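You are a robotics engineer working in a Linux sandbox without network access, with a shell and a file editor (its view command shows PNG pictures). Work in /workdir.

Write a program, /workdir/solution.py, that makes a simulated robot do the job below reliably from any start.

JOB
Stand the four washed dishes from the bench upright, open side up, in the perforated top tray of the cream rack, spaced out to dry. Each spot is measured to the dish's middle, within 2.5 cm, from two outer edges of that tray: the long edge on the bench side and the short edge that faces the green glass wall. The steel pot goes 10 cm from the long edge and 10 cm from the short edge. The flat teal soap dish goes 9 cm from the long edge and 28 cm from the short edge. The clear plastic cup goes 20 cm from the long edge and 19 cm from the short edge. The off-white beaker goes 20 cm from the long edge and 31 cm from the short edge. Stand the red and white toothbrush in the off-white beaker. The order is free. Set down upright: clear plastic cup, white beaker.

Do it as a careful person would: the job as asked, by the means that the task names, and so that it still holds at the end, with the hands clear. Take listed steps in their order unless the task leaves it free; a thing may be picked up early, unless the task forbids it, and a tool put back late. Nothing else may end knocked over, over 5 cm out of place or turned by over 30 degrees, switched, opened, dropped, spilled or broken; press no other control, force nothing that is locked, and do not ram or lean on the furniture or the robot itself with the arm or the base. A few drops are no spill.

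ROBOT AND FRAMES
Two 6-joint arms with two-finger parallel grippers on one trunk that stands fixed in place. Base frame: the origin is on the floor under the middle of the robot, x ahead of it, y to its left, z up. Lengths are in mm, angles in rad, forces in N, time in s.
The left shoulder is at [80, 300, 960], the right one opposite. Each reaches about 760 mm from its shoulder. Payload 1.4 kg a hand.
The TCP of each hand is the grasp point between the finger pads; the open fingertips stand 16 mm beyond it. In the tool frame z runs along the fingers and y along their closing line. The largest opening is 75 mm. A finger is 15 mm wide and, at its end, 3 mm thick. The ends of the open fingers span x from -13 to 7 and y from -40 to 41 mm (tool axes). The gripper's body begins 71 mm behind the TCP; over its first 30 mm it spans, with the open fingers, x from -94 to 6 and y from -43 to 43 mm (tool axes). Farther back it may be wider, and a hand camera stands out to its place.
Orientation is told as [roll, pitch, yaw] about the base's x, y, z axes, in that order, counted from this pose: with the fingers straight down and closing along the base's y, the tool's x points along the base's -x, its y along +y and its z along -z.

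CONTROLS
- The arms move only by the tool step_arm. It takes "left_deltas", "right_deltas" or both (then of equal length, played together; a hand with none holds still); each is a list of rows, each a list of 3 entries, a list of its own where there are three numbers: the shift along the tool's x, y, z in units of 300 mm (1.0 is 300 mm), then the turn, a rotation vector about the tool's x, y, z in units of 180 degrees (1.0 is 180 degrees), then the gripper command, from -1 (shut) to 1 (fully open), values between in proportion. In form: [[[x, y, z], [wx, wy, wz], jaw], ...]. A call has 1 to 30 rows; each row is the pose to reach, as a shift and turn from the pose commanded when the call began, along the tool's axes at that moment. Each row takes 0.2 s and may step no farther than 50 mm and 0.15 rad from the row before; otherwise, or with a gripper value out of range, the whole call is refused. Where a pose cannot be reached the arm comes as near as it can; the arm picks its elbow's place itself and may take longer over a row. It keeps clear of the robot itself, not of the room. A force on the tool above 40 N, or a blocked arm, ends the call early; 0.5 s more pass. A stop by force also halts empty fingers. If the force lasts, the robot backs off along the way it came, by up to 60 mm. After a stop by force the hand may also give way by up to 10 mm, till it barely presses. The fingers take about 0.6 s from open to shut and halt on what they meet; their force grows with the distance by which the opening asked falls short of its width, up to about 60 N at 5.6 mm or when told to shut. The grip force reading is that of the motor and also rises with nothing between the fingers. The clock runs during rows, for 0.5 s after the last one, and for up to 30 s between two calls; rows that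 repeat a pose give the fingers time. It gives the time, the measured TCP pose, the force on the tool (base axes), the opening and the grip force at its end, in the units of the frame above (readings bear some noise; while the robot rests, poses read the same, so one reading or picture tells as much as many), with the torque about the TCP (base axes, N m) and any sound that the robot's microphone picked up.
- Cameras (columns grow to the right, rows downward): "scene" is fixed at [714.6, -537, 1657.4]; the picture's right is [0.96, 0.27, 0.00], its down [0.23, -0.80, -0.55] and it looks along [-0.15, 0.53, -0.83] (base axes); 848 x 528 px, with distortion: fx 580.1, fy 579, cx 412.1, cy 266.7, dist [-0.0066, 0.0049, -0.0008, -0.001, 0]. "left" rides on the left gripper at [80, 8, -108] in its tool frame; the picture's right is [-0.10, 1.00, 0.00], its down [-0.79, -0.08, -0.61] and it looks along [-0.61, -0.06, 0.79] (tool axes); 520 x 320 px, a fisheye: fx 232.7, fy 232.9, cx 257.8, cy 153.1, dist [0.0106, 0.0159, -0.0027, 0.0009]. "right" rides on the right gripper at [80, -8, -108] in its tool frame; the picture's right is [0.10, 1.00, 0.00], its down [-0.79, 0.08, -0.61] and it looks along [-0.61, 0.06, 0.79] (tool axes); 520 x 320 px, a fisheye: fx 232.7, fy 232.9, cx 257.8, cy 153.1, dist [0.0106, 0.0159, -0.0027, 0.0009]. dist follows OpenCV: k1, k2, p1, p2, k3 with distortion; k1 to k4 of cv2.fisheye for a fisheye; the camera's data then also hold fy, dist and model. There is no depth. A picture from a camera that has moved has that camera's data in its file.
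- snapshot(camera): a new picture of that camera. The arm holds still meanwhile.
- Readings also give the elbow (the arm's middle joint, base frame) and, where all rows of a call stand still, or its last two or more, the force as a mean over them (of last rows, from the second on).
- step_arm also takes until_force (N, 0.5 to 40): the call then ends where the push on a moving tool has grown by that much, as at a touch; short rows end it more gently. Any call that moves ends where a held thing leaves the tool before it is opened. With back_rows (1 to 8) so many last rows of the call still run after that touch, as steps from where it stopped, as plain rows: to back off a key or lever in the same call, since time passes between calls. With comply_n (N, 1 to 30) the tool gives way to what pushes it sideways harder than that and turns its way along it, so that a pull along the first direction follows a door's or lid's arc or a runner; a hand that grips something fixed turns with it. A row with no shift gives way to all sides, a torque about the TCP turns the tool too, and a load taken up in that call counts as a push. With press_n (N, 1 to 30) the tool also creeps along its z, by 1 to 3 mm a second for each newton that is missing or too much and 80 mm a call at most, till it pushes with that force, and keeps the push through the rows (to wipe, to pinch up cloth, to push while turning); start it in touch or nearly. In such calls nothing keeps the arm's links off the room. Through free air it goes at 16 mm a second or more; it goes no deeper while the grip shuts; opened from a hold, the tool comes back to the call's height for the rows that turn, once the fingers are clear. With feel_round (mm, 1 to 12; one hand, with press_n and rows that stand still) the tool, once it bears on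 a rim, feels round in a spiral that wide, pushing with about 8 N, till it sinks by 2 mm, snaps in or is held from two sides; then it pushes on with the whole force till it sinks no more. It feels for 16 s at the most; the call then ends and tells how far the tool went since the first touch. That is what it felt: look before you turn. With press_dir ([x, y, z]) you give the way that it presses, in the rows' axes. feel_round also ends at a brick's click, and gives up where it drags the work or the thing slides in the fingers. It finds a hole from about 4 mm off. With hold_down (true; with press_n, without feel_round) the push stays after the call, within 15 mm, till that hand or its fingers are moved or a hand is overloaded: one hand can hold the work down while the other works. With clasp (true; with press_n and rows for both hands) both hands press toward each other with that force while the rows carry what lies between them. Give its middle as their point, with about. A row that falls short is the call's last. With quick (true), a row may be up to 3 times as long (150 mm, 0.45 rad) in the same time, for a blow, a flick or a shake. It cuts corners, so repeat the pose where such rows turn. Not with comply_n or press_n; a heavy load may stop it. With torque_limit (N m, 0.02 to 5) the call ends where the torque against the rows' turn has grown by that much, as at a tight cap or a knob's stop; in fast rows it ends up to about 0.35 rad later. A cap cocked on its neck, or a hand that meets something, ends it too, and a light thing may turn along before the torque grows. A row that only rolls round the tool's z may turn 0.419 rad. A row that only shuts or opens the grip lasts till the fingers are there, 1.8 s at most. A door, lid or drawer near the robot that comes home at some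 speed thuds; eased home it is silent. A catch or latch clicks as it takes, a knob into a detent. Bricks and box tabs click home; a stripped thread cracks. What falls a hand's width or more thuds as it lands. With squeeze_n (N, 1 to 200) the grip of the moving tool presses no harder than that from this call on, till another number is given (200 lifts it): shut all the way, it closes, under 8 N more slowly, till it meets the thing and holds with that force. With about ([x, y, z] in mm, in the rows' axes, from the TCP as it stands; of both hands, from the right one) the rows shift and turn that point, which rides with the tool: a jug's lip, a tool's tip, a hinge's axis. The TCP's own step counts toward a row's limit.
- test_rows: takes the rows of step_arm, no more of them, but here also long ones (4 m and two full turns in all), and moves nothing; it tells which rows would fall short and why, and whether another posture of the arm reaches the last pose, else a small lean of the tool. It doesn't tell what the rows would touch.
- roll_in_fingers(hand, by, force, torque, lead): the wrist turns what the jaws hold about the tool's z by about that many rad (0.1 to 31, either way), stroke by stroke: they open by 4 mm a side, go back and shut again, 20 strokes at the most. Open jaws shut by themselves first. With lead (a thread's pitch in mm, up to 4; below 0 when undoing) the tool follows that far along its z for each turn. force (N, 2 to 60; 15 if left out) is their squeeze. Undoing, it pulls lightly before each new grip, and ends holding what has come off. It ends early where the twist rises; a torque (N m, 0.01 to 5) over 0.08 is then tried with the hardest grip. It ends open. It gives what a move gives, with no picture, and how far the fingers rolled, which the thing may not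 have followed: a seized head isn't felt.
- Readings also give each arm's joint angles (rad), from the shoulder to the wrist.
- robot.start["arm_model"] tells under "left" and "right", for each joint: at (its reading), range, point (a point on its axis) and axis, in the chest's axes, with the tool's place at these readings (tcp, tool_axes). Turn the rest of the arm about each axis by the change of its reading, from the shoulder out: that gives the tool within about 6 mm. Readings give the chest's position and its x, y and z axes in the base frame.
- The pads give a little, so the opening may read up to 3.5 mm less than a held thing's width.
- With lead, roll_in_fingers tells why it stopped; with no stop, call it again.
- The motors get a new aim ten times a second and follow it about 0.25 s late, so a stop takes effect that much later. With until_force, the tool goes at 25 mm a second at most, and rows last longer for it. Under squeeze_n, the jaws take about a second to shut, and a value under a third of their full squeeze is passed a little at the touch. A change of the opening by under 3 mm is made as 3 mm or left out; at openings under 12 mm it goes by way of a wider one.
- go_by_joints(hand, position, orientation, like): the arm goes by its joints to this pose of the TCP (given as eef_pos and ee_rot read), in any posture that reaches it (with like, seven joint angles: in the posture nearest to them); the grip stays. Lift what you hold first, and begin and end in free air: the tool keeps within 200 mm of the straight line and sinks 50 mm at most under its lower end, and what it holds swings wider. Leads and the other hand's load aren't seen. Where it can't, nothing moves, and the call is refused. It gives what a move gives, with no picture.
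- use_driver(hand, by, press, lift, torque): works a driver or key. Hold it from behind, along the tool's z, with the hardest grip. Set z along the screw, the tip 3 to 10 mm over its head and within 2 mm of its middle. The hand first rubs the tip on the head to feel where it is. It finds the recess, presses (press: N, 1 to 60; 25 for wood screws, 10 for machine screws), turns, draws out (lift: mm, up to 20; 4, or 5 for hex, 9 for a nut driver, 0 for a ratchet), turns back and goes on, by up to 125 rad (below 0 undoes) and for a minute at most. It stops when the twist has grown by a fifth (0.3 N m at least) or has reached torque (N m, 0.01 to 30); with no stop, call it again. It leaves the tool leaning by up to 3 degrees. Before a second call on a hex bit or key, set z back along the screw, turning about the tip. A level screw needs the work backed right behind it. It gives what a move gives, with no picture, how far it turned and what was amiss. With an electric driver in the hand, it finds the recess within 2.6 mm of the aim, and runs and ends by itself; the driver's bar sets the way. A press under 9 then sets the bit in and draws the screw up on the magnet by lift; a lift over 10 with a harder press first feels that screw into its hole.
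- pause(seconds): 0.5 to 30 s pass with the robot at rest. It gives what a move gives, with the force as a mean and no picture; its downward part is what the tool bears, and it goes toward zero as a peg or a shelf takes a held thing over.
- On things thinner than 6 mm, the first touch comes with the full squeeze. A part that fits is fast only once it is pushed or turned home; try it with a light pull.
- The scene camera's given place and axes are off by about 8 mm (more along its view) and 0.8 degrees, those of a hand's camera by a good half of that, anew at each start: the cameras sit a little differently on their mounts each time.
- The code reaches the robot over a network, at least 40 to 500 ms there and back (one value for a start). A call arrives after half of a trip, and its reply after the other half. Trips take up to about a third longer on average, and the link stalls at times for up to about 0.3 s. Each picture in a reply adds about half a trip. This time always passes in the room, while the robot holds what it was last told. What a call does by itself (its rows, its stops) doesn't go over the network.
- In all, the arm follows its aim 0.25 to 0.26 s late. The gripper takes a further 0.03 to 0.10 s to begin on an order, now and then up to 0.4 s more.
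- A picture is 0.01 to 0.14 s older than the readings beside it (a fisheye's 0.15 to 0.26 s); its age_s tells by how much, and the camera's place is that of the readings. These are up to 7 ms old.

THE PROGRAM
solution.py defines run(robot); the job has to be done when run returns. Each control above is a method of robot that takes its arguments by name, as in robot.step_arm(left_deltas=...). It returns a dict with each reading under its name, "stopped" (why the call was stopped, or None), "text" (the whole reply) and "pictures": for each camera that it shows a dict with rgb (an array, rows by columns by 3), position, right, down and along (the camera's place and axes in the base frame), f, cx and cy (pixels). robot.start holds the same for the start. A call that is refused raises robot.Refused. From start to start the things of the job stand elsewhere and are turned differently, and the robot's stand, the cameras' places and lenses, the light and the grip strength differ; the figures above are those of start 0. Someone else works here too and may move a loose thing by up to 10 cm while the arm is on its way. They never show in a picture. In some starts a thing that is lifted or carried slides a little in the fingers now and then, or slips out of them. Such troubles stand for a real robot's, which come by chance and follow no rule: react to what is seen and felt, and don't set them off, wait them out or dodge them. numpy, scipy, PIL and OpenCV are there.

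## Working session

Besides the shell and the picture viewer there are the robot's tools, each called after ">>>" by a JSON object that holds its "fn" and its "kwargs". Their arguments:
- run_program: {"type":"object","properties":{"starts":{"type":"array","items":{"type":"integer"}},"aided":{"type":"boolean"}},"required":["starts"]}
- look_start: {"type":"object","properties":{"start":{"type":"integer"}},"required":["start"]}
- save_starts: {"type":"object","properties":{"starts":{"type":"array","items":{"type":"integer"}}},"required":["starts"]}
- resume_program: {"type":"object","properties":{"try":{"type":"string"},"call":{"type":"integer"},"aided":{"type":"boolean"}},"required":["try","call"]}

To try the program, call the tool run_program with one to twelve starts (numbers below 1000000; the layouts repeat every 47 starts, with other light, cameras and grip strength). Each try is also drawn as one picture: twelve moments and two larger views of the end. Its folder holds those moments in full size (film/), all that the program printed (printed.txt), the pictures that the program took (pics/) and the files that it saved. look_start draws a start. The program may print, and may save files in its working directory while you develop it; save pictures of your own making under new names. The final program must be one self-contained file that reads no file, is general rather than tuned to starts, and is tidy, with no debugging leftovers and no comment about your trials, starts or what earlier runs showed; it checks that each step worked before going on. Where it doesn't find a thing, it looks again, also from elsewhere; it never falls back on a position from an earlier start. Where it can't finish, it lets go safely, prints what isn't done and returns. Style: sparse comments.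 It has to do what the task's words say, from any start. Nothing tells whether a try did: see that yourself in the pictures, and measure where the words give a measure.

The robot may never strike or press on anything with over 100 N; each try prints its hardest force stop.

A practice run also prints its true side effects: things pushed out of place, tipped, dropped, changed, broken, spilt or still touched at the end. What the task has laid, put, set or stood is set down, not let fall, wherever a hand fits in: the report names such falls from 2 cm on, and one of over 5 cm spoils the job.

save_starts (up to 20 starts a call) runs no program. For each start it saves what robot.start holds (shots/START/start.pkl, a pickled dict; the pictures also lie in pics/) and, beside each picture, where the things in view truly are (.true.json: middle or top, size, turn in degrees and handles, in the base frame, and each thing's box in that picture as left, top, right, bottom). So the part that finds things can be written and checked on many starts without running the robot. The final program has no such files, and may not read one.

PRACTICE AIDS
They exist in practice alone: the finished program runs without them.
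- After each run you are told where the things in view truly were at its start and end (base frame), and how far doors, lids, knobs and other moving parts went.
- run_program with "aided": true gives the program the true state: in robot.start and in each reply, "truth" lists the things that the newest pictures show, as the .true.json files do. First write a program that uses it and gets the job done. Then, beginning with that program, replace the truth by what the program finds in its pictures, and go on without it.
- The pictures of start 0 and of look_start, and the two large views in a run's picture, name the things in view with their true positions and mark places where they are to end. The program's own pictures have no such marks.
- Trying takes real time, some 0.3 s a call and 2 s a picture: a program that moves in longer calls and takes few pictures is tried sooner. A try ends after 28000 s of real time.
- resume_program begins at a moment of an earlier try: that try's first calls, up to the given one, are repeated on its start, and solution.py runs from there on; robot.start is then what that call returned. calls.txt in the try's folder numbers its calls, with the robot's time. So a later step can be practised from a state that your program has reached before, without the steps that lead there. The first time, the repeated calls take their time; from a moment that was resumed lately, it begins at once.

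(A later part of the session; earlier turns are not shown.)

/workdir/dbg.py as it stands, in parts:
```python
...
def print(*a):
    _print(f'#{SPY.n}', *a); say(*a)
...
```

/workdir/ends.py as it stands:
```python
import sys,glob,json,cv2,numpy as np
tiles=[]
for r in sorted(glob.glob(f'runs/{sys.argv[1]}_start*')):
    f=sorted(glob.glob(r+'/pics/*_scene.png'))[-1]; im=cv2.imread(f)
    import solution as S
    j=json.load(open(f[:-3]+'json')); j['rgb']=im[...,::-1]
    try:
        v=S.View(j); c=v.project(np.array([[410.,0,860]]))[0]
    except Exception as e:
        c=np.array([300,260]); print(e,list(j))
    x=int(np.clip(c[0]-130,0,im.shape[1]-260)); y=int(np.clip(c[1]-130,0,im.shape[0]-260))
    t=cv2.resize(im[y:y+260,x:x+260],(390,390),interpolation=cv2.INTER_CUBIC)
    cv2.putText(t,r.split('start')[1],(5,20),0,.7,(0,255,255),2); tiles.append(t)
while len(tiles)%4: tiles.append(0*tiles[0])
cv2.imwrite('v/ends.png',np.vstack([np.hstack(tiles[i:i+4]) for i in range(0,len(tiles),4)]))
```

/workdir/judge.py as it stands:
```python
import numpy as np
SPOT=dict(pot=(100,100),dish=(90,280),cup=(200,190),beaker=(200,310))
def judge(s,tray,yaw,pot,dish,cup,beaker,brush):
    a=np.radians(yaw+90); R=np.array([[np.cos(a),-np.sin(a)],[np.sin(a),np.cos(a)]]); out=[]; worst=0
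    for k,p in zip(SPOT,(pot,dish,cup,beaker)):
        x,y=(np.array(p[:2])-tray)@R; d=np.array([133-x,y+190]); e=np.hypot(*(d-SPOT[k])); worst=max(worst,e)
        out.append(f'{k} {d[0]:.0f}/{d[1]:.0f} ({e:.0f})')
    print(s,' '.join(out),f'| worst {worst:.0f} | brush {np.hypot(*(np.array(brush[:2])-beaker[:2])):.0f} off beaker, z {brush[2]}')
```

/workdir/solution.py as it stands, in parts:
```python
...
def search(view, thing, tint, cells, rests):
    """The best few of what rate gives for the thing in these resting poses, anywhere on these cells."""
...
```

```bash
cd /workdir && cat > lint.py <<'E'
import ast,collections,builtins,re
src=open('solution.py').read(); t=ast.parse(src)
loads=collections.Counter(); 
for n in ast.walk(t):
    if isinstance(n,ast.Name) and isinstance(n.ctx,ast.Load): loads[n.id]+=1
    if isinstance(n,ast.Attribute) and isinstance(n.ctx,ast.Load): loads[n.attr]+=1
stores=set()
for n in ast.walk(t):
    if isinstance(n,ast.Name) and isinstance(n.ctx,ast.Store): stores.add(n.id)
    if isinstance(n,ast.Attribute) and isinstance(n.ctx,ast.Store): stores.add(n.attr)
    if isinstance(n,(ast.FunctionDef,ast.ClassDef)): stores.add(n.name)
    if isinstance(n,ast.arg): stores.add(n.arg)
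    if isinstance(n,ast.alias): stores.add(n.asname or n.name)
print('unused',[s for s in stores if not loads[s]])
print('undefined',{n.id for n in ast.walk(t) if isinstance(n,ast.Name) and n.id not in stores and not hasattr(builtins,n.id)})
for f in ast.walk(t):
    if isinstance(f,ast.FunctionDef):
        l={n.id for n in ast.walk(f) if isinstance(n,ast.Name) and isinstance(n.ctx,ast.Load)}
        s={n.id for n in ast.walk(f) if isinstance(n,ast.Name) and isinstance(n.ctx,ast.Store)}|{a.arg for a in f.args.args}
        if s-l-{'_','self'}: print(f.name,s-l)
print([l for l in src.splitlines() if re.search(r'truth|open\(|pickle|imwrite|\bstart\b',l)])
print(len(src.splitlines()),max(map(len,src.splitlines())))
E
python3 lint.py; sed -n 118,219p src/b_camera.py; sed -n 1,122p src/c_things.py
```

```text
unused ['_', '__init__', 'run']
undefined {'setback', 'refusal'}
teal {'light'}
faint_blue {'green', 'light'}
off_white {'light'}
tint {'light'}
distance {'hollow'}
outline {'eye'}
['    start = shift(on_floor(nearest_holes(spots)[0])[seed] - spots[seed]) @ given.pose', '    rays = rays @ start[:3, :3]', '        pose = start @ twist(change)', '            lambda c: np.r_[2 * (view.at(start @ twist(c)).project(on_floor(holes[used])) - pixels[used]).ravel(),', '    pose, votes = number_holes(view.at(start @ twist(change)), {tuple(hole) for hole in holes[miss < 2].astype(int)})', 'def rod(start, end, radius):', '    x, angle = grid([start, end], np.radians(np.arange(0, 360, 30))).T', '        for start, end, aside, radius in self.stretches:', '                points.append(grid(np.linspace(start, end, RUN), [aside], [self.axis_z]) + sign * radius * across)', '        self.reading = robot.start', '        view = View(robot.start["pictures"][name])', '        start = forward(self.side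, self.aim)', '        path = solve_joints(self.side, start @ twist(np.linspace(0, 1, 9)[1:, None] * untwist(inverse(start) @ tool)))', '        self.scene = self.first_scene = self.without_arms(View(robot.start["pictures"]["scene"]))']
1705 120
    i, j = np.nonzero((peaks & (view.sample(view.clear, pixels) > 0))[1:-1, 1:-1]) + np.ones((2, 1), int)

    def vertex(before, after):
        return (before - after) / (2 * (before + after - 2 * depth[i, j]) - 1e-9)

    return np.stack([steps[i] + vertex(depth[i - 1, j], depth[i + 1, j]),
                     steps[j] + vertex(depth[i, j - 1], depth[i, j + 1]), 0 * i], -1)


def nearest_holes(spots):
    diagonal = np.round(spots[:, :2] @ [[1, 1], [1, -1]] / (2 * HOLE_PITCH))
    holes = diagonal @ [[1, 1], [1, -1]]
    return holes, norm(spots[:, :2] - holes * HOLE_PITCH)


def on_floor(holes):
    return np.c_[holes * HOLE_PITCH, np.zeros(len(holes))]


def lattice_links(spots, tolerance):
    """Which pairs of spots are neighbouring holes. The lower shelf's holes look closer together and are left out."""
    excess = norm(spots[:, None] - spots) - 1.41 * HOLE_PITCH
    links = abs(excess) < tolerance
    return links & ((links.sum(1) >= 4) & ((excess < -tolerance - 1).sum(1) < 3))[:, None]


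def number_holes(view, found):
    """The lattice repeats, so its outermost rows have to tell which hole is which. Gives what register does."""
    smooth = cv2.GaussianBlur(view.channels, (0, 0), 0.9) * np.float32([1, 2.5, 2])
    floor = on_floor(HOLES)
    crosses = floor + np.array([(0, 0, 0), (9, 0, 0), (0, 9, 0), (-9, 0, 0), (0, -9, 0)])[:, None]

    def support(step):
        seen = view.at(shift(*step * HOLE_PITCH, 0) @ view.pose)
        at_rim = floor + (origin(seen.pose) - floor) * (RIM_Z - TRAY_Z) / seen.pose[Z, 3]
        visible = seen.sees(floor) & (abs(at_rim[:, :2]) < TRAY_HALF - 8).all(1)
        colours = seen.sample(smooth, seen.project(crosses))
        stands_out = ramp(norm(colours[0] - (colours[1:3] + colours[3:]) / 2).min(0), 0.05, 0.12)
        dark = np.array([tuple(hole) in found for hole in HOLES - step])
        return (visible * (1.2 * stands_out + 0.4 * dark - 0.6)).sum(), seen.pose, (visible * (1.6 * dark - 0.6)).sum()

    steps = [np.array(step) for step in itertools.product(range(-7, 8), repeat=2) if sum(step) % 2 == 0]
    return max(map(support, steps), key=lambda result: result[0])[1:]


def register(view, tray):
    """The camera's pose in the tray's frame and the number of holes that speak for it, or None."""
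    spots = dark_spots(view, tray, 235)
    if len(spots) < 40:
        return None
    apart = norm(spots[:, None] - spots)
    in_lattice = lattice_links(spots, 2.8 if view.fisheye else 1.6).any(1)
    seed = np.argmax((apart[:, in_lattice] < 45).sum(1) * in_lattice - 0.04 * norm(spots))
    given = view.at(inverse(tray) @ view.pose)
    pixels, rays = given.project(spots), spots - origin(given.pose)
    start = shift(on_floor(nearest_holes(spots)[0])[seed] - spots[seed]) @ given.pose
    rays = rays @ start[:3, :3]

    def pairs(change):
        pose = start @ twist(change)
        down = rays @ pose[:3, :3].T
        return nearest_holes(origin(pose) - down * (pose[Z, 3] / down[:, Z:]))

    spread = np.array([8, 8, 12, 0.015, 0.015, 0.015]) * (4 if view.fisheye else 1)
    change = np.zeros(6)
    for radius in (25, 35, 50, 70, 100, 150, 500, 500):
        holes, miss = pairs(change)
        used = (apart[seed] < radius) & (miss < (4 if radius < 60 else 2.5))
        if used.sum() < 4:
            return None
        change = least_squares(
            lambda c: np.r_[2 * (view.at(start @ twist(c)).project(on_floor(holes[used])) - pixels[used]).ravel(),
                            c / spread], change, loss="soft_l1", x_scale=spread).x
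    holes, miss = pairs(change)
    pose, votes = number_holes(view.at(start @ twist(change)), {tuple(hole) for hole in holes[miss < 2].astype(int)})
    return (pose, votes) if votes > 60 else None


def find_tray(view):
    """The tray's pose: its x points across the long edge to the bench, its y away from the green wall."""
    area = shift(430, 0, TRAY_Z)
    spots = dark_spots(view, area, 430)[:, :2]
    neighbours = lattice_links(spots, 1.3)
    inner = neighbours.any(1)
    if inner.sum() < 20:
        return None
    links = (spots[:, None] - spots)[neighbours]
    yaw = np.angle(-np.exp(4j * np.arctan2(links[:, 1], links[:, 0])).sum()) / 4
    middle = area @ shift(*np.median(spots[inner], 0), 0)
    fits = []
    for quarter in (-1, 0, 1):
        guess = middle @ turn(Z, yaw + quarter * np.pi / 2)
        fit = register(view, guess) if guess[:2, X] @ origin(guess)[:2] > 0 else None
        if fit:
            fits.append(fit)
    if not fits:
        return None
    seen = view.pose @ inverse(max(fits, key=lambda fit: fit[1])[0])
    ray = origin(seen) - origin(view.pose)
    return shift(origin(seen) + ray * (TRAY_Z - seen[Z, 3]) / ray[Z]) @ turn(Z, heading(seen))


# ---------------------------------------------------------------- the things

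RUN = 4


class Tub:
    """An open vessel. Its plan is a rectangle (half sides: core) grown by a radius; its origin is under its middle."""

    shading = 1.0

    def __init__(self, name, height, top, foot, lip, spot, tint, squeeze, core=(0, 0), tinted=(0.3, 0.7)):
        self.name, self.height, self.top, self.foot, self.lip = name, height, top, foot, lip
        self.spot, self.tint, self.squeeze, self.core = spot, tint, squeeze, np.array(core, float)
        self.is_round = not any(core)
        self.flare = np.arctan2(top - foot, height)
        self.anchor = np.array([0, 0, height / 2])
        self.size = top + norm(self.core)
        self.body = np.vstack([self.ring(12, share * self.radius(z), z)[0] for share in tinted
                               for z in (0.3 * height, 0.75 * height)])
        shell = [self.ring(24, self.radius(z) - 3, z)[0] for z in np.linspace(3, height - 3, 2 + int(height > 30))]
        self.balls = np.c_[np.vstack(shell), np.full(24 * len(shell), 3.0)]
        self.rests = turn(Z, np.radians([0] if self.is_round else np.arange(0, 180, 9)))
        on_its_side = shift(-height / 2, 0, foot) @ turn(Y, np.pi / 2 - self.flare)
        self.tipped = turn(Z, np.radians(np.arange(0, 360, 12))) @ on_its_side if height > self.size else []

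    def slants(self):
        """Poses in which the vessel touches the ground with one edge only."""
        tilts = [16, 28, 40, 54, 68, 115] if len(self.tipped) else [16, 28, 40, 54]
        yaw, tilt, spin = np.radians(grid(np.arange(0, 360, 24), tilts, [0] if self.is_round else range(0, 180, 20))).T
        poses = turn(Z, yaw) @ turn(Y, tilt) @ turn(Z, spin) @ shift(-self.anchor)
        return shift(0, 0, 3 - apply(poses, self.balls[:, :3])[..., Z].min(1)) @ poses

    def radius(self, z):
        return self.foot + (self.top - self.foot) * np.clip(z / self.height, 0, 1)

    def ring(self, count, radius, z):
        """Points round the vessel and the outward directions there."""
        angle = (np.arange(count) + 0.5) * 2 * np.pi / count
        far = np.stack([np.cos(angle), np.sin(angle)], -1) * (self.core + self.top) * 1.1
        core = np.clip(far, -self.core, self.core)
        outward = (far - core) / norm(far - core)[:, None]
        return np.c_[core + radius * outward, np.full(count, z)], np.c_[outward, np.zeros(count)]

    def outline(self, eye):
        """Runs of points on the edges seen from the eye, and their directions, in the vessel's frame."""
        rim, outward = (part.reshape(-1, RUN, 3) for part in self.ring(64, self.top, self.height))
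        foot = self.ring(64, self.foot, 1.0)[0].reshape(-1, RUN, 3)
        facing = ((eye - rim) * (outward - [0, 0, np.tan(self.flare)])).sum((1, 2)) > 0
        along = np.cross([0, 0, 1], outward)
        if not self.is_round:
            near = ((eye - rim) * outward).sum((1, 2)) > 0
            outer = np.where(near[:, None, None], rim - [0, 0, 4], rim - [0, 0, 1.5])
            return np.vstack([outer, rim - self.lip * outward - [0, 0, 1]]), np.vstack([along, along])
        into, under = eye[Z] > self.height, eye[Z] < 0
        points = [(rim - into * facing[:, None, None] * self.lip * outward)[facing | into], foot[facing | under]]
        directions = [along[facing | into], along[facing | under]]
        grazing = self.foot + eye[Z] * np.tan(self.flare)
        if norm(eye[:2]) > 1.05 * abs(grazing):
            for sign in (-1, 1):
                angle = np.arctan2(eye[Y], eye[X]) + sign * np.arccos(grazing / norm(eye[:2]))
                z = np.linspace(0.1, 0.92, 3 * RUN) * self.height
                side = np.stack([self.radius(z) * np.cos(angle), self.radius(z) * np.sin(angle), z], -1)
                points.append(side.reshape(-1, RUN, 3))
                directions.append(np.gradient(side, axis=0).reshape(-1, RUN, 3))
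        return np.vstack(points), np.vstack(directions)

    def distance(self, points, hollow=False):
        beside = norm(np.maximum(abs(points[..., :2]) - self.core, 0)) - self.radius(points[..., Z])
        if hollow:
            beside = np.where(points[..., Z] > 3, abs(beside + self.lip / 2) - self.lip / 2, beside)
        above = abs(points[..., Z] - self.height / 2) - self.height / 2
        return np.hypot(np.maximum(beside, 0), np.maximum(above, 0)) + np.minimum(np.maximum(beside, above), 0)


def rod(start, end, radius):
    x, angle = grid([start, end], np.radians(np.arange(0, 360, 30))).T
    return np.stack([x, radius * np.cos(angle), radius * np.sin(angle)], -1)


class Brush:
    """The toothbrush lying along x, head at -x; its origin is under its middle."""

    name, is_round, height, size, shading, squeeze = "toothbrush", False, 10.0, 88.0, 0.4, 25
    axis_z = 4.7
    anchor = np.array([14.5, 0, axis_z])
    head = grid(np.linspace(-83, -63, 6), [2], [axis_z])
    body = np.vstack([grid(np.linspace(0, 29, 8), [0], [axis_z]), head])
    balls = np.c_[grid(np.linspace(-82, 83, 16), [0], [axis_z]), np.full(16, axis_z)]
    rests, tipped = turn(Z, np.radians(np.arange(0, 360, 4))) @ shift(-anchor[X], 0, 0), []

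    corners = np.vstack([grid([-87.5, -57.5], [-1.2, 2.2], [-4.5, 4.5]), grid([-86.5, -58.5], [-1.2, 2.2], [-5.5, 5.5]),
                         grid([-86.5, -58.5], [-2.2], [-4.5, 4.5]), grid([-85, -60], [12], [-4.7, 4.7])])
    heads = apply(shift(0, 0, axis_z) @ turn(X, np.radians([0, 90, 180, 270])), corners)
    neck, band = rod(-57, -3, 3) + [0, 0, axis_z], rod(-3, 32, 5) + [0, 0, axis_z]
    stretches = (-84, -62, 4, 7), (-55, -8, 0, 3), (0, 13, 0, 4.7), (17, 30, 0, 4.7), (38, 82, 0, 4.5)

    @staticmethod
    def tint(light, warm, green):
        return ramp(warm, 0.03, 0.15) * ramp(-green, 0.04, 0.14)

    def outline(self, eye):
        across = np.array([0, self.axis_z - eye[Z], eye[Y]])
        across /= norm(across)
        points, directions = [], []
        for start, end, aside, radius in self.stretches:
            for sign in (-1, 1):
                points.append(grid(np.linspace(start, end, RUN), [aside], [self.axis_z]) + sign * radius * across)
                directions.append(np.tile([1.0, 0, 0], (RUN, 1)))
        for x in (-87, -59, -3, 32, 87):
            points.append([x, 0, self.axis_z] + np.linspace(-2.5, 2.5, RUN)[:, None] * across)
            directions.append(np.tile(across, (RUN, 1)))
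        return np.array(points), np.array(directions)

    def distance(self, points, hollow=False):
        return norm(np.maximum(abs(points - [0, 0, self.axis_z]) - [82, 0, 0], 0)) - 6


class Clutter:
    """Stands for whatever may be on the bench or in the tray without having been seen."""

    size = 50.0
```

```bash
cd /workdir && cp solution.py sol_067.py && rm -rf src_067 && cp -r src src_067
```

```text
(no output)
```

>>> {"fn": "run_program", "kwargs": {"starts": [10536,10599,10656,10670,10746,10774,10827,10860,10924,10992]}}

```text
start 10536: the program ran to its end; ended at 357 s after 212 calls; force stops 0; side effects: none; picture: runs/067_start10536/film.png
truly, at the start (base frame, mm): steel pot middle [804.0, 154.0, 826.0], turned -45.0 degrees; top rack tray top [453.0, 99.0, 820.0], turned -45.0 degrees; soap dish middle [533.0, 313.0, 808.0], turned -45.0 degrees; clear dosing cup middle [677.0, 239.0, 835.0], turned -45.0 degrees; white beaker middle [659.0, 441.0, 843.0], turned 70.0 degrees; old toothbrush middle [645.0, 296.0, 805.0], turned -45.0 degrees; green bench drawer middle [533.0, 533.0, 669.0], slid to 0.0 (shut 0.0, open 330.0)
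truly, at the end (base frame, mm): steel pot middle [542.0, 55.0, 846.0], turned -102.0 degrees; top rack tray top [453.0, 99.0, 820.0], turned -45.0 degrees; soap dish middle [426.0, 191.0, 828.0], turned -5.0 degrees; clear dosing cup middle [409.0, 50.0, 855.0], turned -44.0 degrees; white beaker middle [326.0, 137.0, 863.0], turned 73.0 degrees; old toothbrush middle [342.0, 151.0, 904.0], turned 131.0 degrees; green bench drawer middle [533.0, 533.0, 669.0], slid to 0.0 (shut 0.0, open 330.0)
truly, parts that move: green bench drawer slides from 0 (shut) to 330 (open) mm: 0 at the start, 0 to 0 on the way, 0 at the end; yellow bench drawer slides from 0 (shut) to 330 (open) mm: 0 at the start, 0 to 0 on the way, 0 at the end
Everything is in place.

start 10599: the program ran to its end; ended at 371 s after 232 calls; force stops 0; side effects: none; picture: runs/067_start10599/film.png
truly, at the start (base frame, mm): steel pot middle [728.0, -210.0, 826.0], turned -90.0 degrees; top rack tray top [440.0, 0.0, 820.0], turned -90.0 degrees; soap dish middle [707.0, 261.0, 808.0], turned -90.0 degrees; clear dosing cup middle [697.0, -60.0, 835.0], turned -90.0 degrees; white beaker middle [810.0, 128.0, 843.0], turned -41.0 degrees; old toothbrush middle [715.0, 3.0, 805.0], turned -90.0 degrees
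truly, at the end (base frame, mm): steel pot middle [480.0, -90.0, 846.0], turned -41.0 degrees; top rack tray top [440.0, 0.0, 820.0], turned -90.0 degrees; soap dish middle [487.0, 86.0, 828.0], turned -130.0 degrees; clear dosing cup middle [378.0, 1.0, 855.0], turned -89.0 degrees; white beaker middle [382.0, 121.0, 863.0], turned -79.0 degrees; old toothbrush middle [364.0, 115.0, 905.0], turned -142.0 degrees
truly, parts that move: frosted sliding door slides from 0 (shut) to 650 (open) mm: 650 at the start, 650 to 650 on the way, 650 at the end; green bench drawer slides from 0 (shut) to 330 (open) mm: 0 at the start, 0 to 0 on the way, 0 at the end; yellow bench drawer slides from 0 (shut) to 330 (open) mm: 0 at the start, 0 to 0 on the way, 0 at the end
the beaker has been moved
Everything is in place.

start 10656: the program ran to its end; ended at 411 s after 237 calls; force stops 0; side effects: none; picture: runs/067_start10656/film.png
truly, at the start (base frame, mm): steel pot middle [507.0, -521.0, 826.0], turned -135.0 degrees; top rack tray top [453.0, -170.0, 820.0], turned -135.0 degrees; soap dish middle [815.0, -177.0, 808.0], turned -135.0 degrees; clear dosing cup middle [592.0, -394.0, 835.0], turned -135.0 degrees; white beaker middle [769.0, -365.0, 843.0], turned -46.0 degrees; old toothbrush middle [649.0, -362.0, 805.0], turned -135.0 degrees; yellow bench drawer middle [500.0, -637.0, 669.0], slid to 0.0 (shut 0.0, open 330.0)
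truly, at the end (base frame, mm): steel pot middle [415.0, -258.0, 846.0], turned -106.0 degrees; top rack tray top [453.0, -170.0, 820.0], turned -135.0 degrees; soap dish middle [552.0, -127.0, 828.0], turned -129.0 degrees; clear dosing cup middle [407.0, -121.0, 855.0], turned -135.0 degrees; white beaker middle [494.0, -34.0, 863.0], turned -84.0 degrees; old toothbrush middle [483.0, -17.0, 904.0], turned -161.0 degrees; yellow bench drawer middle [500.0, -637.0, 669.0], slid to 0.0 (shut 0.0, open 330.0)
truly, parts that move: yellow bench drawer slides from 0 (shut) to 330 (open) mm: 0 at the start, 0 to 0 on the way, 0 at the end; green bench drawer slides from 0 (shut) to 330 (open) mm: 0 at the start, 0 to 0 on the way, 0 at the end
the clear cup has been moved
Everything is in place.

start 10670: the program ran to its end; ended at 384 s after 199 calls; force stops 0; side effects: none; picture: runs/067_start10670/film.png
truly, at the start (base frame, mm): steel pot middle [678.0, -160.0, 826.0], turned -90.0 degrees; top rack tray top [390.0, 50.0, 820.0], turned -90.0 degrees; soap dish middle [788.0, 324.0, 808.0], turned -90.0 degrees; clear dosing cup middle [647.0, -10.0, 835.0], turned -90.0 degrees; white beaker middle [631.0, 159.0, 843.0], turned -79.0 degrees; old toothbrush middle [665.0, 53.0, 805.0], turned -90.0 degrees; green bench drawer middle [754.0, 300.0, 669.0], slid to 0.0 (shut 0.0, open 330.0); yellow bench drawer middle [754.0, -247.0, 669.0], slid to 0.0 (shut 0.0, open 330.0)
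truly, at the end (base frame, mm): steel pot middle [428.0, -40.0, 846.0], turned -50.0 degrees; top rack tray top [390.0, 50.0, 820.0], turned -90.0 degrees; soap dish middle [436.0, 137.0, 828.0], turned -89.0 degrees; clear dosing cup middle [325.0, 50.0, 855.0], turned -119.0 degrees; white beaker middle [331.0, 170.0, 863.0], turned -42.0 degrees; old toothbrush middle [343.0, 187.0, 904.0], turned 137.0 degrees
truly, parts that move: green bench drawer slides from 0 (shut) to 330 (open) mm: 0 at the start, 0 to 0 on the way, 0 at the end; yellow bench drawer slides from 0 (shut) to 330 (open) mm: 0 at the start, 0 to 0 on the way, 0 at the end
the beaker has been moved
Everything is in place.

start 10746: the program ran to its end; ended at 389 s after 220 calls; force stops 0; side effects: none; picture: runs/067_start10746/film.png
truly, at the start (base frame, mm): steel pot middle [804.0, 154.0, 826.0], turned -45.0 degrees; top rack tray top [453.0, 99.0, 820.0], turned -45.0 degrees; soap dish middle [582.0, 542.0, 808.0], turned -45.0 degrees; clear dosing cup middle [677.0, 239.0, 835.0], turned -45.0 degrees; white beaker middle [542.0, 372.0, 843.0], turned -104.0 degrees; old toothbrush middle [645.0, 296.0, 805.0], turned -45.0 degrees; green bench drawer middle [533.0, 533.0, 669.0], slid to 0.0 (shut 0.0, open 330.0)
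truly, at the end (base frame, mm): steel pot middle [542.0, 58.0, 846.0], turned 11.0 degrees; top rack tray top [453.0, 99.0, 820.0], turned -45.0 degrees; soap dish middle [427.0, 191.0, 828.0], turned -45.0 degrees; clear dosing cup middle [407.0, 53.0, 855.0], turned -34.0 degrees; white beaker middle [324.0, 134.0, 863.0], turned -101.0 degrees; old toothbrush middle [310.0, 115.0, 902.0], turned 11.0 degrees; green bench drawer middle [533.0, 533.0, 669.0], slid to 0.0 (shut 0.0, open 330.0)
truly, parts that move: green bench drawer slides from 0 (shut) to 330 (open) mm: 0 at the start, 0 to 0 on the way, 0 at the end; yellow bench drawer slides from 0 (shut) to 330 (open) mm: 0 at the start, 0 to 0 on the way, 0 at the end
the beaker has been moved
Everything is in place.

start 10774: the program ran to its end; ended at 324 s after 194 calls; force stops 0; side effects: none; picture: runs/067_start10774/film.png
truly, at the start (base frame, mm): steel pot middle [728.0, -260.0, 826.0], turned -90.0 degrees; top rack tray top [440.0, -50.0, 820.0], turned -90.0 degrees; soap dish middle [773.0, 286.0, 808.0], turned -90.0 degrees; clear dosing cup middle [697.0, -110.0, 835.0], turned -90.0 degrees; white beaker middle [627.0, 85.0, 843.0], turned 12.0 degrees; old toothbrush middle [715.0, -47.0, 805.0], turned -90.0 degrees
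truly, at the end (base frame, mm): steel pot middle [474.0, -144.0, 846.0], turned -53.0 degrees; top rack tray top [440.0, -50.0, 820.0], turned -90.0 degrees; soap dish middle [487.0, 36.0, 828.0], turned -89.0 degrees; clear dosing cup middle [372.0, -47.0, 855.0], turned -96.0 degrees; white beaker middle [380.0, 72.0, 863.0], turned 13.0 degrees; old toothbrush middle [361.0, 79.0, 904.0], turned -130.0 degrees
truly, parts that move: frosted sliding door slides from 0 (shut) to 650 (open) mm: 650 at the start, 650 to 650 on the way, 650 at the end; green bench drawer slides from 0 (shut) to 330 (open) mm: 0 at the start, 0 to 0 on the way, 0 at the end; yellow bench drawer slides from 0 (shut) to 330 (open) mm: 0 at the start, 0 to 0 on the way, 0 at the end
the beaker has been moved
Everything is in place.

start 10827: the program ran to its end; ended at 318 s after 190 calls; force stops 0; side effects: none; picture: runs/067_start10827/film.png
truly, at the start (base frame, mm): steel pot middle [728.0, -210.0, 826.0], turned -90.0 degrees; top rack tray top [440.0, 0.0, 820.0], turned -90.0 degrees; soap dish middle [754.0, 308.0, 808.0], turned -90.0 degrees; clear dosing cup middle [697.0, -60.0, 835.0], turned -90.0 degrees; white beaker middle [759.0, 120.0, 843.0], turned -127.0 degrees; old toothbrush middle [715.0, 3.0, 805.0], turned -90.0 degrees
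truly, at the end (base frame, mm): steel pot middle [473.0, -93.0, 846.0], turned -55.0 degrees; top rack tray top [440.0, 0.0, 820.0], turned -90.0 degrees; soap dish middle [483.0, 88.0, 828.0], turned -90.0 degrees; clear dosing cup middle [375.0, 0.0, 855.0], turned -88.0 degrees; white beaker middle [383.0, 123.0, 863.0], turned 172.0 degrees; old toothbrush middle [388.0, 100.0, 903.0], turned 53.0 degrees
truly, parts that move: frosted sliding door slides from 0 (shut) to 650 (open) mm: 650 at the start, 650 to 650 on the way, 650 at the end; green bench drawer slides from 0 (shut) to 330 (open) mm: 0 at the start, 0 to 0 on the way, 0 at the end; yellow bench drawer slides from 0 (shut) to 330 (open) mm: 0 at the start, 0 to 0 on the way, 0 at the end
Everything is in place.

start 10860: the program ran to its end; ended at 469 s after 224 calls; force stops 0; side effects: none; picture: runs/067_start10860/film.png
truly, at the start (base frame, mm): steel pot middle [678.0, -260.0, 826.0], turned -90.0 degrees; top rack tray top [390.0, -50.0, 820.0], turned -90.0 degrees; soap dish middle [685.0, 150.0, 808.0], turned -90.0 degrees; clear dosing cup middle [647.0, -110.0, 835.0], turned -90.0 degrees; white beaker middle [650.0, 42.0, 843.0], turned -4.0 degrees; old toothbrush middle [665.0, -47.0, 805.0], turned -90.0 degrees; yellow bench drawer middle [754.0, -347.0, 669.0], slid to 0.0 (shut 0.0, open 330.0); green bench drawer middle [754.0, 200.0, 669.0], slid to 0.0 (shut 0.0, open 330.0)
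truly, at the end (base frame, mm): steel pot middle [429.0, -139.0, 846.0], turned -30.0 degrees; top rack tray top [390.0, -50.0, 820.0], turned -90.0 degrees; soap dish middle [436.0, 38.0, 828.0], turned -89.0 degrees; clear dosing cup middle [324.0, -53.0, 855.0], turned -96.0 degrees; white beaker middle [331.0, 68.0, 863.0], turned -75.0 degrees; old toothbrush middle [326.0, 44.0, 902.0], turned 80.0 degrees; frosted sliding door middle [61.0, -777.0, 1021.0], slid to 650.0 (shut 0.0, open 650.0)
truly, parts that move: yellow bench drawer slides from 0 (shut) to 330 (open) mm: 0 at the start, 0 to 0 on the way, 0 at the end; green bench drawer slides from 0 (shut) to 330 (open) mm: 0 at the start, 0 to 0 on the way, 0 at the end; frosted sliding door slides from 0 (shut) to 650 (open) mm: 650 at the start, 650 to 650 on the way, 650 at the end
the beaker is not where it seemed to be
the clear cup has been moved
Everything is in place.

start 10924: the program ran to its end; ended at 283 s after 183 calls; force stops 0; side effects: none; picture: runs/067_start10924/film.png
truly, at the start (base frame, mm): steel pot middle [678.0, -260.0, 826.0], turned -90.0 degrees; top rack tray top [390.0, -50.0, 820.0], turned -90.0 degrees; soap dish middle [735.0, 256.0, 808.0], turned -90.0 degrees; clear dosing cup middle [647.0, -110.0, 835.0], turned -90.0 degrees; white beaker middle [644.0, 96.0, 843.0], turned -166.0 degrees; old toothbrush middle [665.0, -47.0, 805.0], turned -90.0 degrees; yellow bench drawer middle [754.0, -347.0, 669.0], slid to 0.0 (shut 0.0, open 330.0); green bench drawer middle [754.0, 200.0, 669.0], slid to 0.0 (shut 0.0, open 330.0)
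truly, at the end (base frame, mm): steel pot middle [426.0, -138.0, 846.0], turned -49.0 degrees; top rack tray top [390.0, -50.0, 820.0], turned -90.0 degrees; soap dish middle [436.0, 36.0, 828.0], turned -91.0 degrees; clear dosing cup middle [322.0, -48.0, 855.0], turned -100.0 degrees; white beaker middle [328.0, 69.0, 863.0], turned -170.0 degrees; old toothbrush middle [308.0, 71.0, 905.0], turned -123.0 degrees
truly, parts that move: yellow bench drawer slides from 0 (shut) to 330 (open) mm: 0 at the start, 0 to 0 on the way, 0 at the end; green bench drawer slides from 0 (shut) to 330 (open) mm: 0 at the start, 0 to 0 on the way, 0 at the end; frosted sliding door slides from 0 (shut) to 650 (open) mm: 650 at the start, 650 to 650 on the way, 650 at the end
Everything is in place.

start 10992: the program ran to its end; ended at 307 s after 186 calls; force stops 0; side effects: none; picture: runs/067_start10992/film.png
truly, at the start (base frame, mm): steel pot middle [678.0, -310.0, 826.0], turned -90.0 degrees; top rack tray top [390.0, -100.0, 820.0], turned -90.0 degrees; soap dish middle [675.0, 211.0, 808.0], turned -90.0 degrees; clear dosing cup middle [647.0, -160.0, 835.0], turned -90.0 degrees; white beaker middle [664.0, 3.0, 843.0], turned 173.0 degrees; old toothbrush middle [665.0, -97.0, 805.0], turned -90.0 degrees; yellow bench drawer middle [754.0, -397.0, 669.0], slid to 0.0 (shut 0.0, open 330.0); green bench drawer middle [754.0, 150.0, 669.0], slid to 0.0 (shut 0.0, open 330.0)
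truly, at the end (base frame, mm): steel pot middle [425.0, -189.0, 846.0], turned -31.0 degrees; top rack tray top [390.0, -100.0, 820.0], turned -90.0 degrees; soap dish middle [438.0, -13.0, 828.0], turned -90.0 degrees; clear dosing cup middle [322.0, -100.0, 855.0], turned -90.0 degrees; white beaker middle [328.0, 21.0, 863.0], turned 173.0 degrees; old toothbrush middle [313.0, 35.0, 904.0], turned -143.0 degrees; frosted sliding door middle [61.0, -827.0, 1021.0], slid to 650.0 (shut 0.0, open 650.0)
truly, parts that move: yellow bench drawer slides from 0 (shut) to 330 (open) mm: 0 at the start, 0 to 0 on the way, 0 at the end; green bench drawer slides from 0 (shut) to 330 (open) mm: 0 at the start, 0 to 0 on the way, 0 at the end; frosted sliding door slides from 0 (shut) to 650 (open) mm: 650 at the start, 650 to 650 on the way, 650 at the end
Everything is in place.
```

```bash
cd /workdir && cat > j067.py <<'E'
from judge import *
judge(10536,(453,99),-45,(542,55),(426,191),(409,50),(326,137),(342,151,904))
judge(10599,(440,0),-90,(480,-90),(487,86),(378,1),(382,121),(364,115,905))
judge(10656,(453,-170),-135,(415,-258),(552,-127),(407,-121),(494,-34),(483,-17,904))
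judge(10670,(390,50),-90,(428,-40),(436,137),(325,50),(331,170),(343,187,904))
judge(10746,(453,99),-45,(542,58),(427,191),(407,53),(324,134),(310,115,902))
judge(10774,(440,-50),-90,(474,-144),(487,36),(372,-47),(380,72),(361,79,904))
judge(10827,(440,0),-90,(473,-93),(483,88),(375,0),(383,123),(388,100,903))
judge(10860,(390,-50),-90,(429,-139),(436,38),(324,-53),(331,68),(326,44,902))
judge(10924,(390,-50),-90,(426,-138),(436,36),(322,-48),(328,69),(308,71,905))
judge(10992,(390,-100),-90,(425,-189),(438,-13),(322,-100),(328,21),(313,35,904))
E
python3 j067.py; python3 ends.py 067; cmp solution.py sol_067.py && echo same; for r in runs/067_*; do echo $r: $(cat $r/printed.txt | tr '\n' ';') $(grep -ciE 'thud|left the tool|stopped' $r/calls.txt); done; head -20 runs/067_start10860/calls.txt
```

```text
10536 pot 101/96 (4) dish 87/274 (7) cup 199/186 (4) beaker 196/307 (5) | worst 7 | brush 21 off beaker, z 904
10599 pot 93/100 (7) dish 86/276 (6) cup 195/191 (5) beaker 191/311 (9) | worst 9 | brush 19 off beaker, z 905
10656 pot 98/101 (3) dish 93/290 (11) cup 200/192 (2) beaker 200/315 (5) | worst 11 | brush 20 off beaker, z 904
10670 pot 95/100 (5) dish 87/277 (4) cup 198/190 (2) beaker 192/310 (8) | worst 8 | brush 21 off beaker, z 904
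10746 pot 99/98 (2) dish 86/273 (8) cup 198/190 (2) beaker 199/306 (4) | worst 8 | brush 24 off beaker, z 902
10774 pot 99/96 (4) dish 86/276 (6) cup 201/193 (3) beaker 193/312 (7) | worst 7 | brush 20 off beaker, z 904
10827 pot 100/97 (3) dish 90/278 (2) cup 198/190 (2) beaker 190/313 (10) | worst 10 | brush 24 off beaker, z 903
10860 pot 94/101 (6) dish 87/278 (4) cup 199/187 (3) beaker 192/308 (8) | worst 8 | brush 25 off beaker, z 902
10924 pot 97/102 (4) dish 87/276 (5) cup 201/192 (2) beaker 195/309 (5) | worst 5 | brush 20 off beaker, z 905
10992 pot 98/101 (2) dish 85/277 (6) cup 201/190 (1) beaker 195/311 (5) | worst 6 | brush 21 off beaker, z 904
same
runs/067_start10536: Everything is in place.; 0
runs/067_start10599: the beaker has been moved;Everything is in place.; 0
runs/067_start10656: the clear cup has been moved;Everything is in place.; 0
runs/067_start10670: the beaker has been moved;Everything is in place.; 0
runs/067_start10746: the beaker has been moved;Everything is in place.; 0
runs/067_start10774: the beaker has been moved;Everything is in place.; 0
runs/067_start10827: Everything is in place.; 0
runs/067_start10860: the beaker is not where it seemed to be;the clear cup has been moved;Everything is in place.; 0
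runs/067_start10924: Everything is in place.; 0
runs/067_start10992: Everything is in place.; 0
1 1.8 s step_arm
2 3.5 s step_arm
3 6.0 s step_arm
4 8.1 s step_arm
5 12.3 s step_arm
6 12.6 s snapshot
7 16.8 s step_arm
8 17.2 s snapshot
9 24.5 s step_arm
10 24.8 s snapshot
11 27.6 s step_arm
12 27.9 s snapshot
13 30.9 s step_arm
14 31.2 s snapshot
15 37.1 s step_arm
16 37.5 s snapshot
17 43.3 s step_arm
18 43.8 s snapshot
19 47.5 s step_arm
20 51.1 s step_arm
```

View /workdir/v/ends.png

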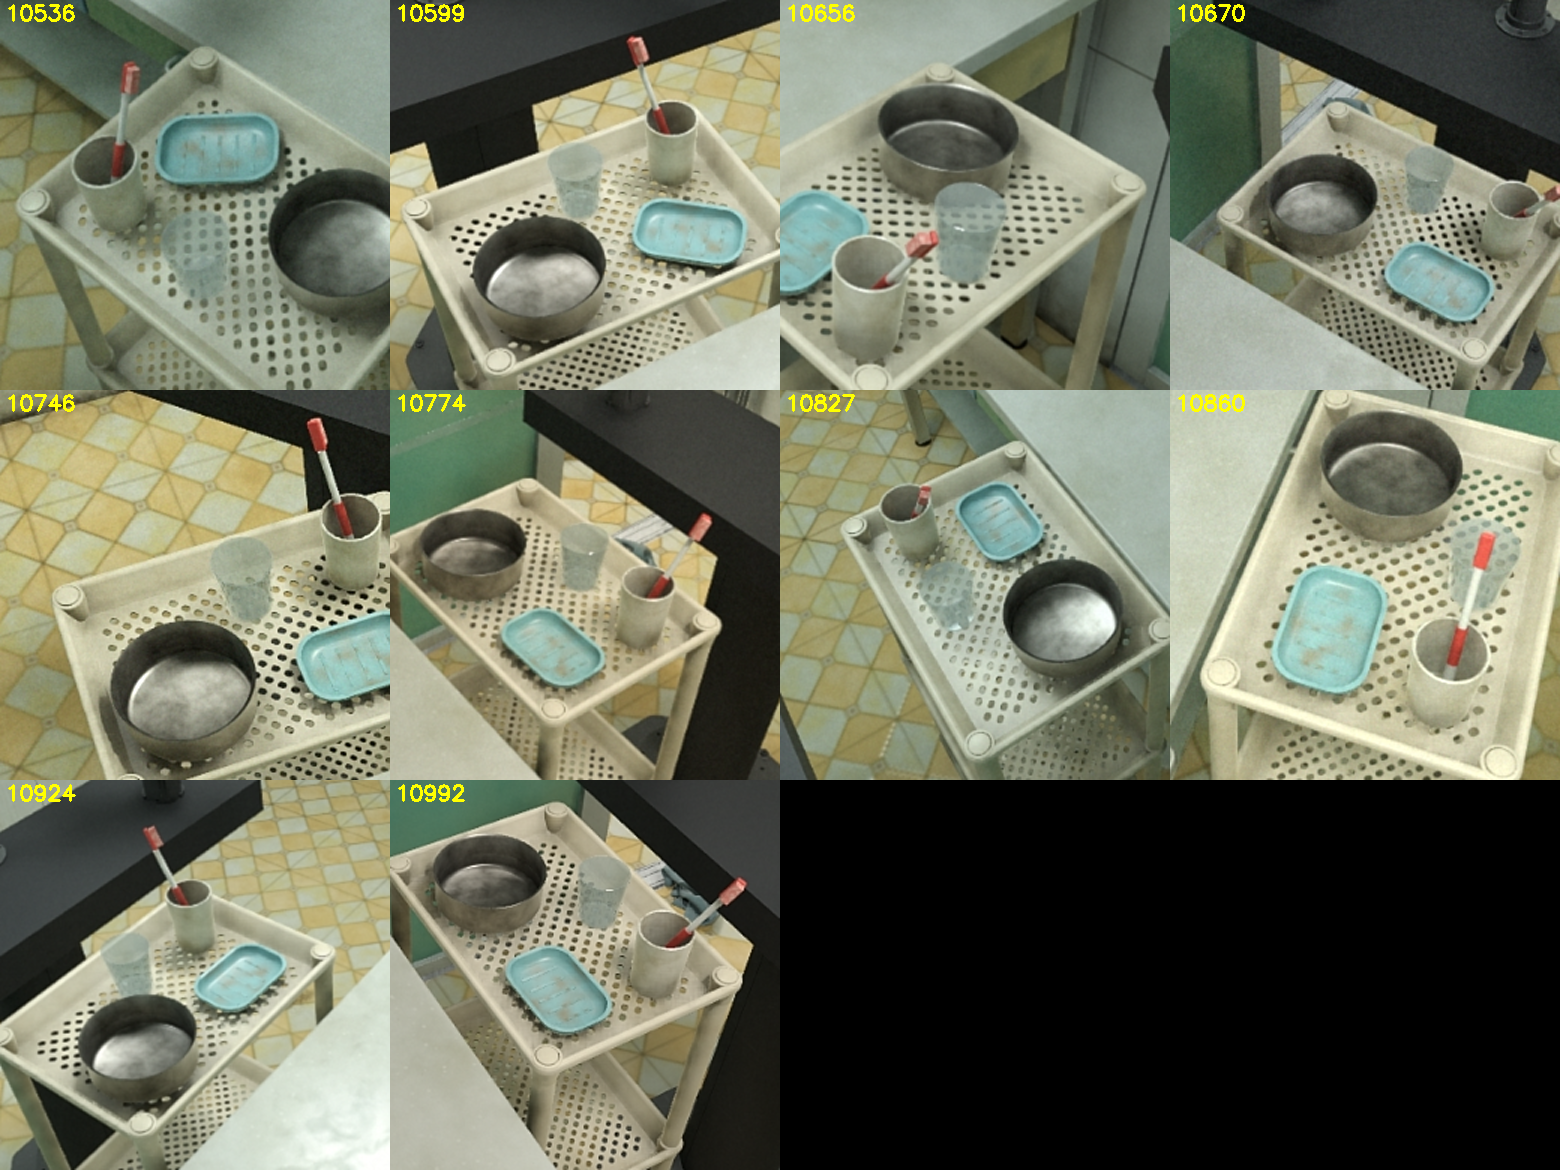

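```bash
cd /workdir && ls runs/067_start10860 runs/067_start10860/pics | head -120 | tr '\n' ' '; cat strip.py
```

```text
runs/067_start10860: calls.txt film film.png pics printed.txt solution.py  runs/067_start10860/pics: 000_left.json 000_left.png 000_right.json 000_right.png 000_scene.json 000_scene.png 008_left.json 008_left.png 010_left.json 010_left.png 013_left.json 013_left.png 015_left.json 015_left.png 018_left.json 018_left.png 021_left.json 021_left.png 024_left.json 024_left.png 028_right.json 028_right.png 031_right.json 031_right.png 034_right.json 034_right.png 037_right.json 037_right.png 040_right.json 040_right.png 042_right.json 042_right.png 045_right.json 045_right.png 047_scene.json 047_scene.png 048_scene.json 048_scene.png 052_left.json 052_left.png 053_scene.json 053_scene.png 055_left.json 055_left.png 056_scene.json 056_scene.png 065_left.json 065_left.png 066_scene.json 066_scene.png 070_left.json 070_left.png 071_scene.json 071_scene.png 084_scene.json 084_scene.png 088_right.json 088_right.png 089_scene.json 089_scene.png 091_right.json 091_right.png 092_scene.json 092_scene.png 102_right.json 102_right.png 103_scene.json 103_scene.png 106_right.json 106_right.png 107_scene.json 107_scene.png 118_scene.json 118_scene.png 122_left.json 122_left.png 123_scene.json 123_scene.png 128_scene.json 128_scene.png 132_left.json 132_left.png 133_scene.json 133_scene.png 138_scene.json 138_scene.png 142_left.json 142_left.png 143_scene.json 143_scene.png 145_left.json 145_left.png 146_scene.json 146_scene.png 159_left.json 159_left.png 160_scene.json 160_scene.png 163_left.json 163_left.png 164_scene.json 164_scene.png 176_scene.json 176_scene.png 179_right.json 179_right.png 180_scene.json 180_scene.png 182_right.json 182_right.png 183_scene.json from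 logs import *
def strip(run,ns,cols=4,sc=1.0,half=190):
    g=Log(run); ims=[];lab=[]
    for n in ns:
        if isinstance(n,tuple): n,c=n
        else: c=(0,0,60)
        im=g.rgb(n)[...,::-1]
        if g.cam(n)=='scene':
            u=g.view(n).project(apply(g.tray,np.array([c],float)))[0]; im=cv2.getRectSubPix(cv2.resize(im,None,fx=1.4,fy=1.4,interpolation=cv2.INTER_CUBIC),(390,300),tuple((u*1.4).tolist()))
        else: im=cv2.copyMakeBorder(cv2.resize(im,(390,240)),30,30,0,0,0)
        ims.append(im); lab.append(f'{run[9:]}#{n}')
    return ims,lab
def show(*specs,cols=4):
    I=[];L=[]
    for s in specs: a,b=strip(*s); I+=a; L+=b
    cv2.imwrite('/workdir/v/a.png',sheet(I,cols,labels=L))
```

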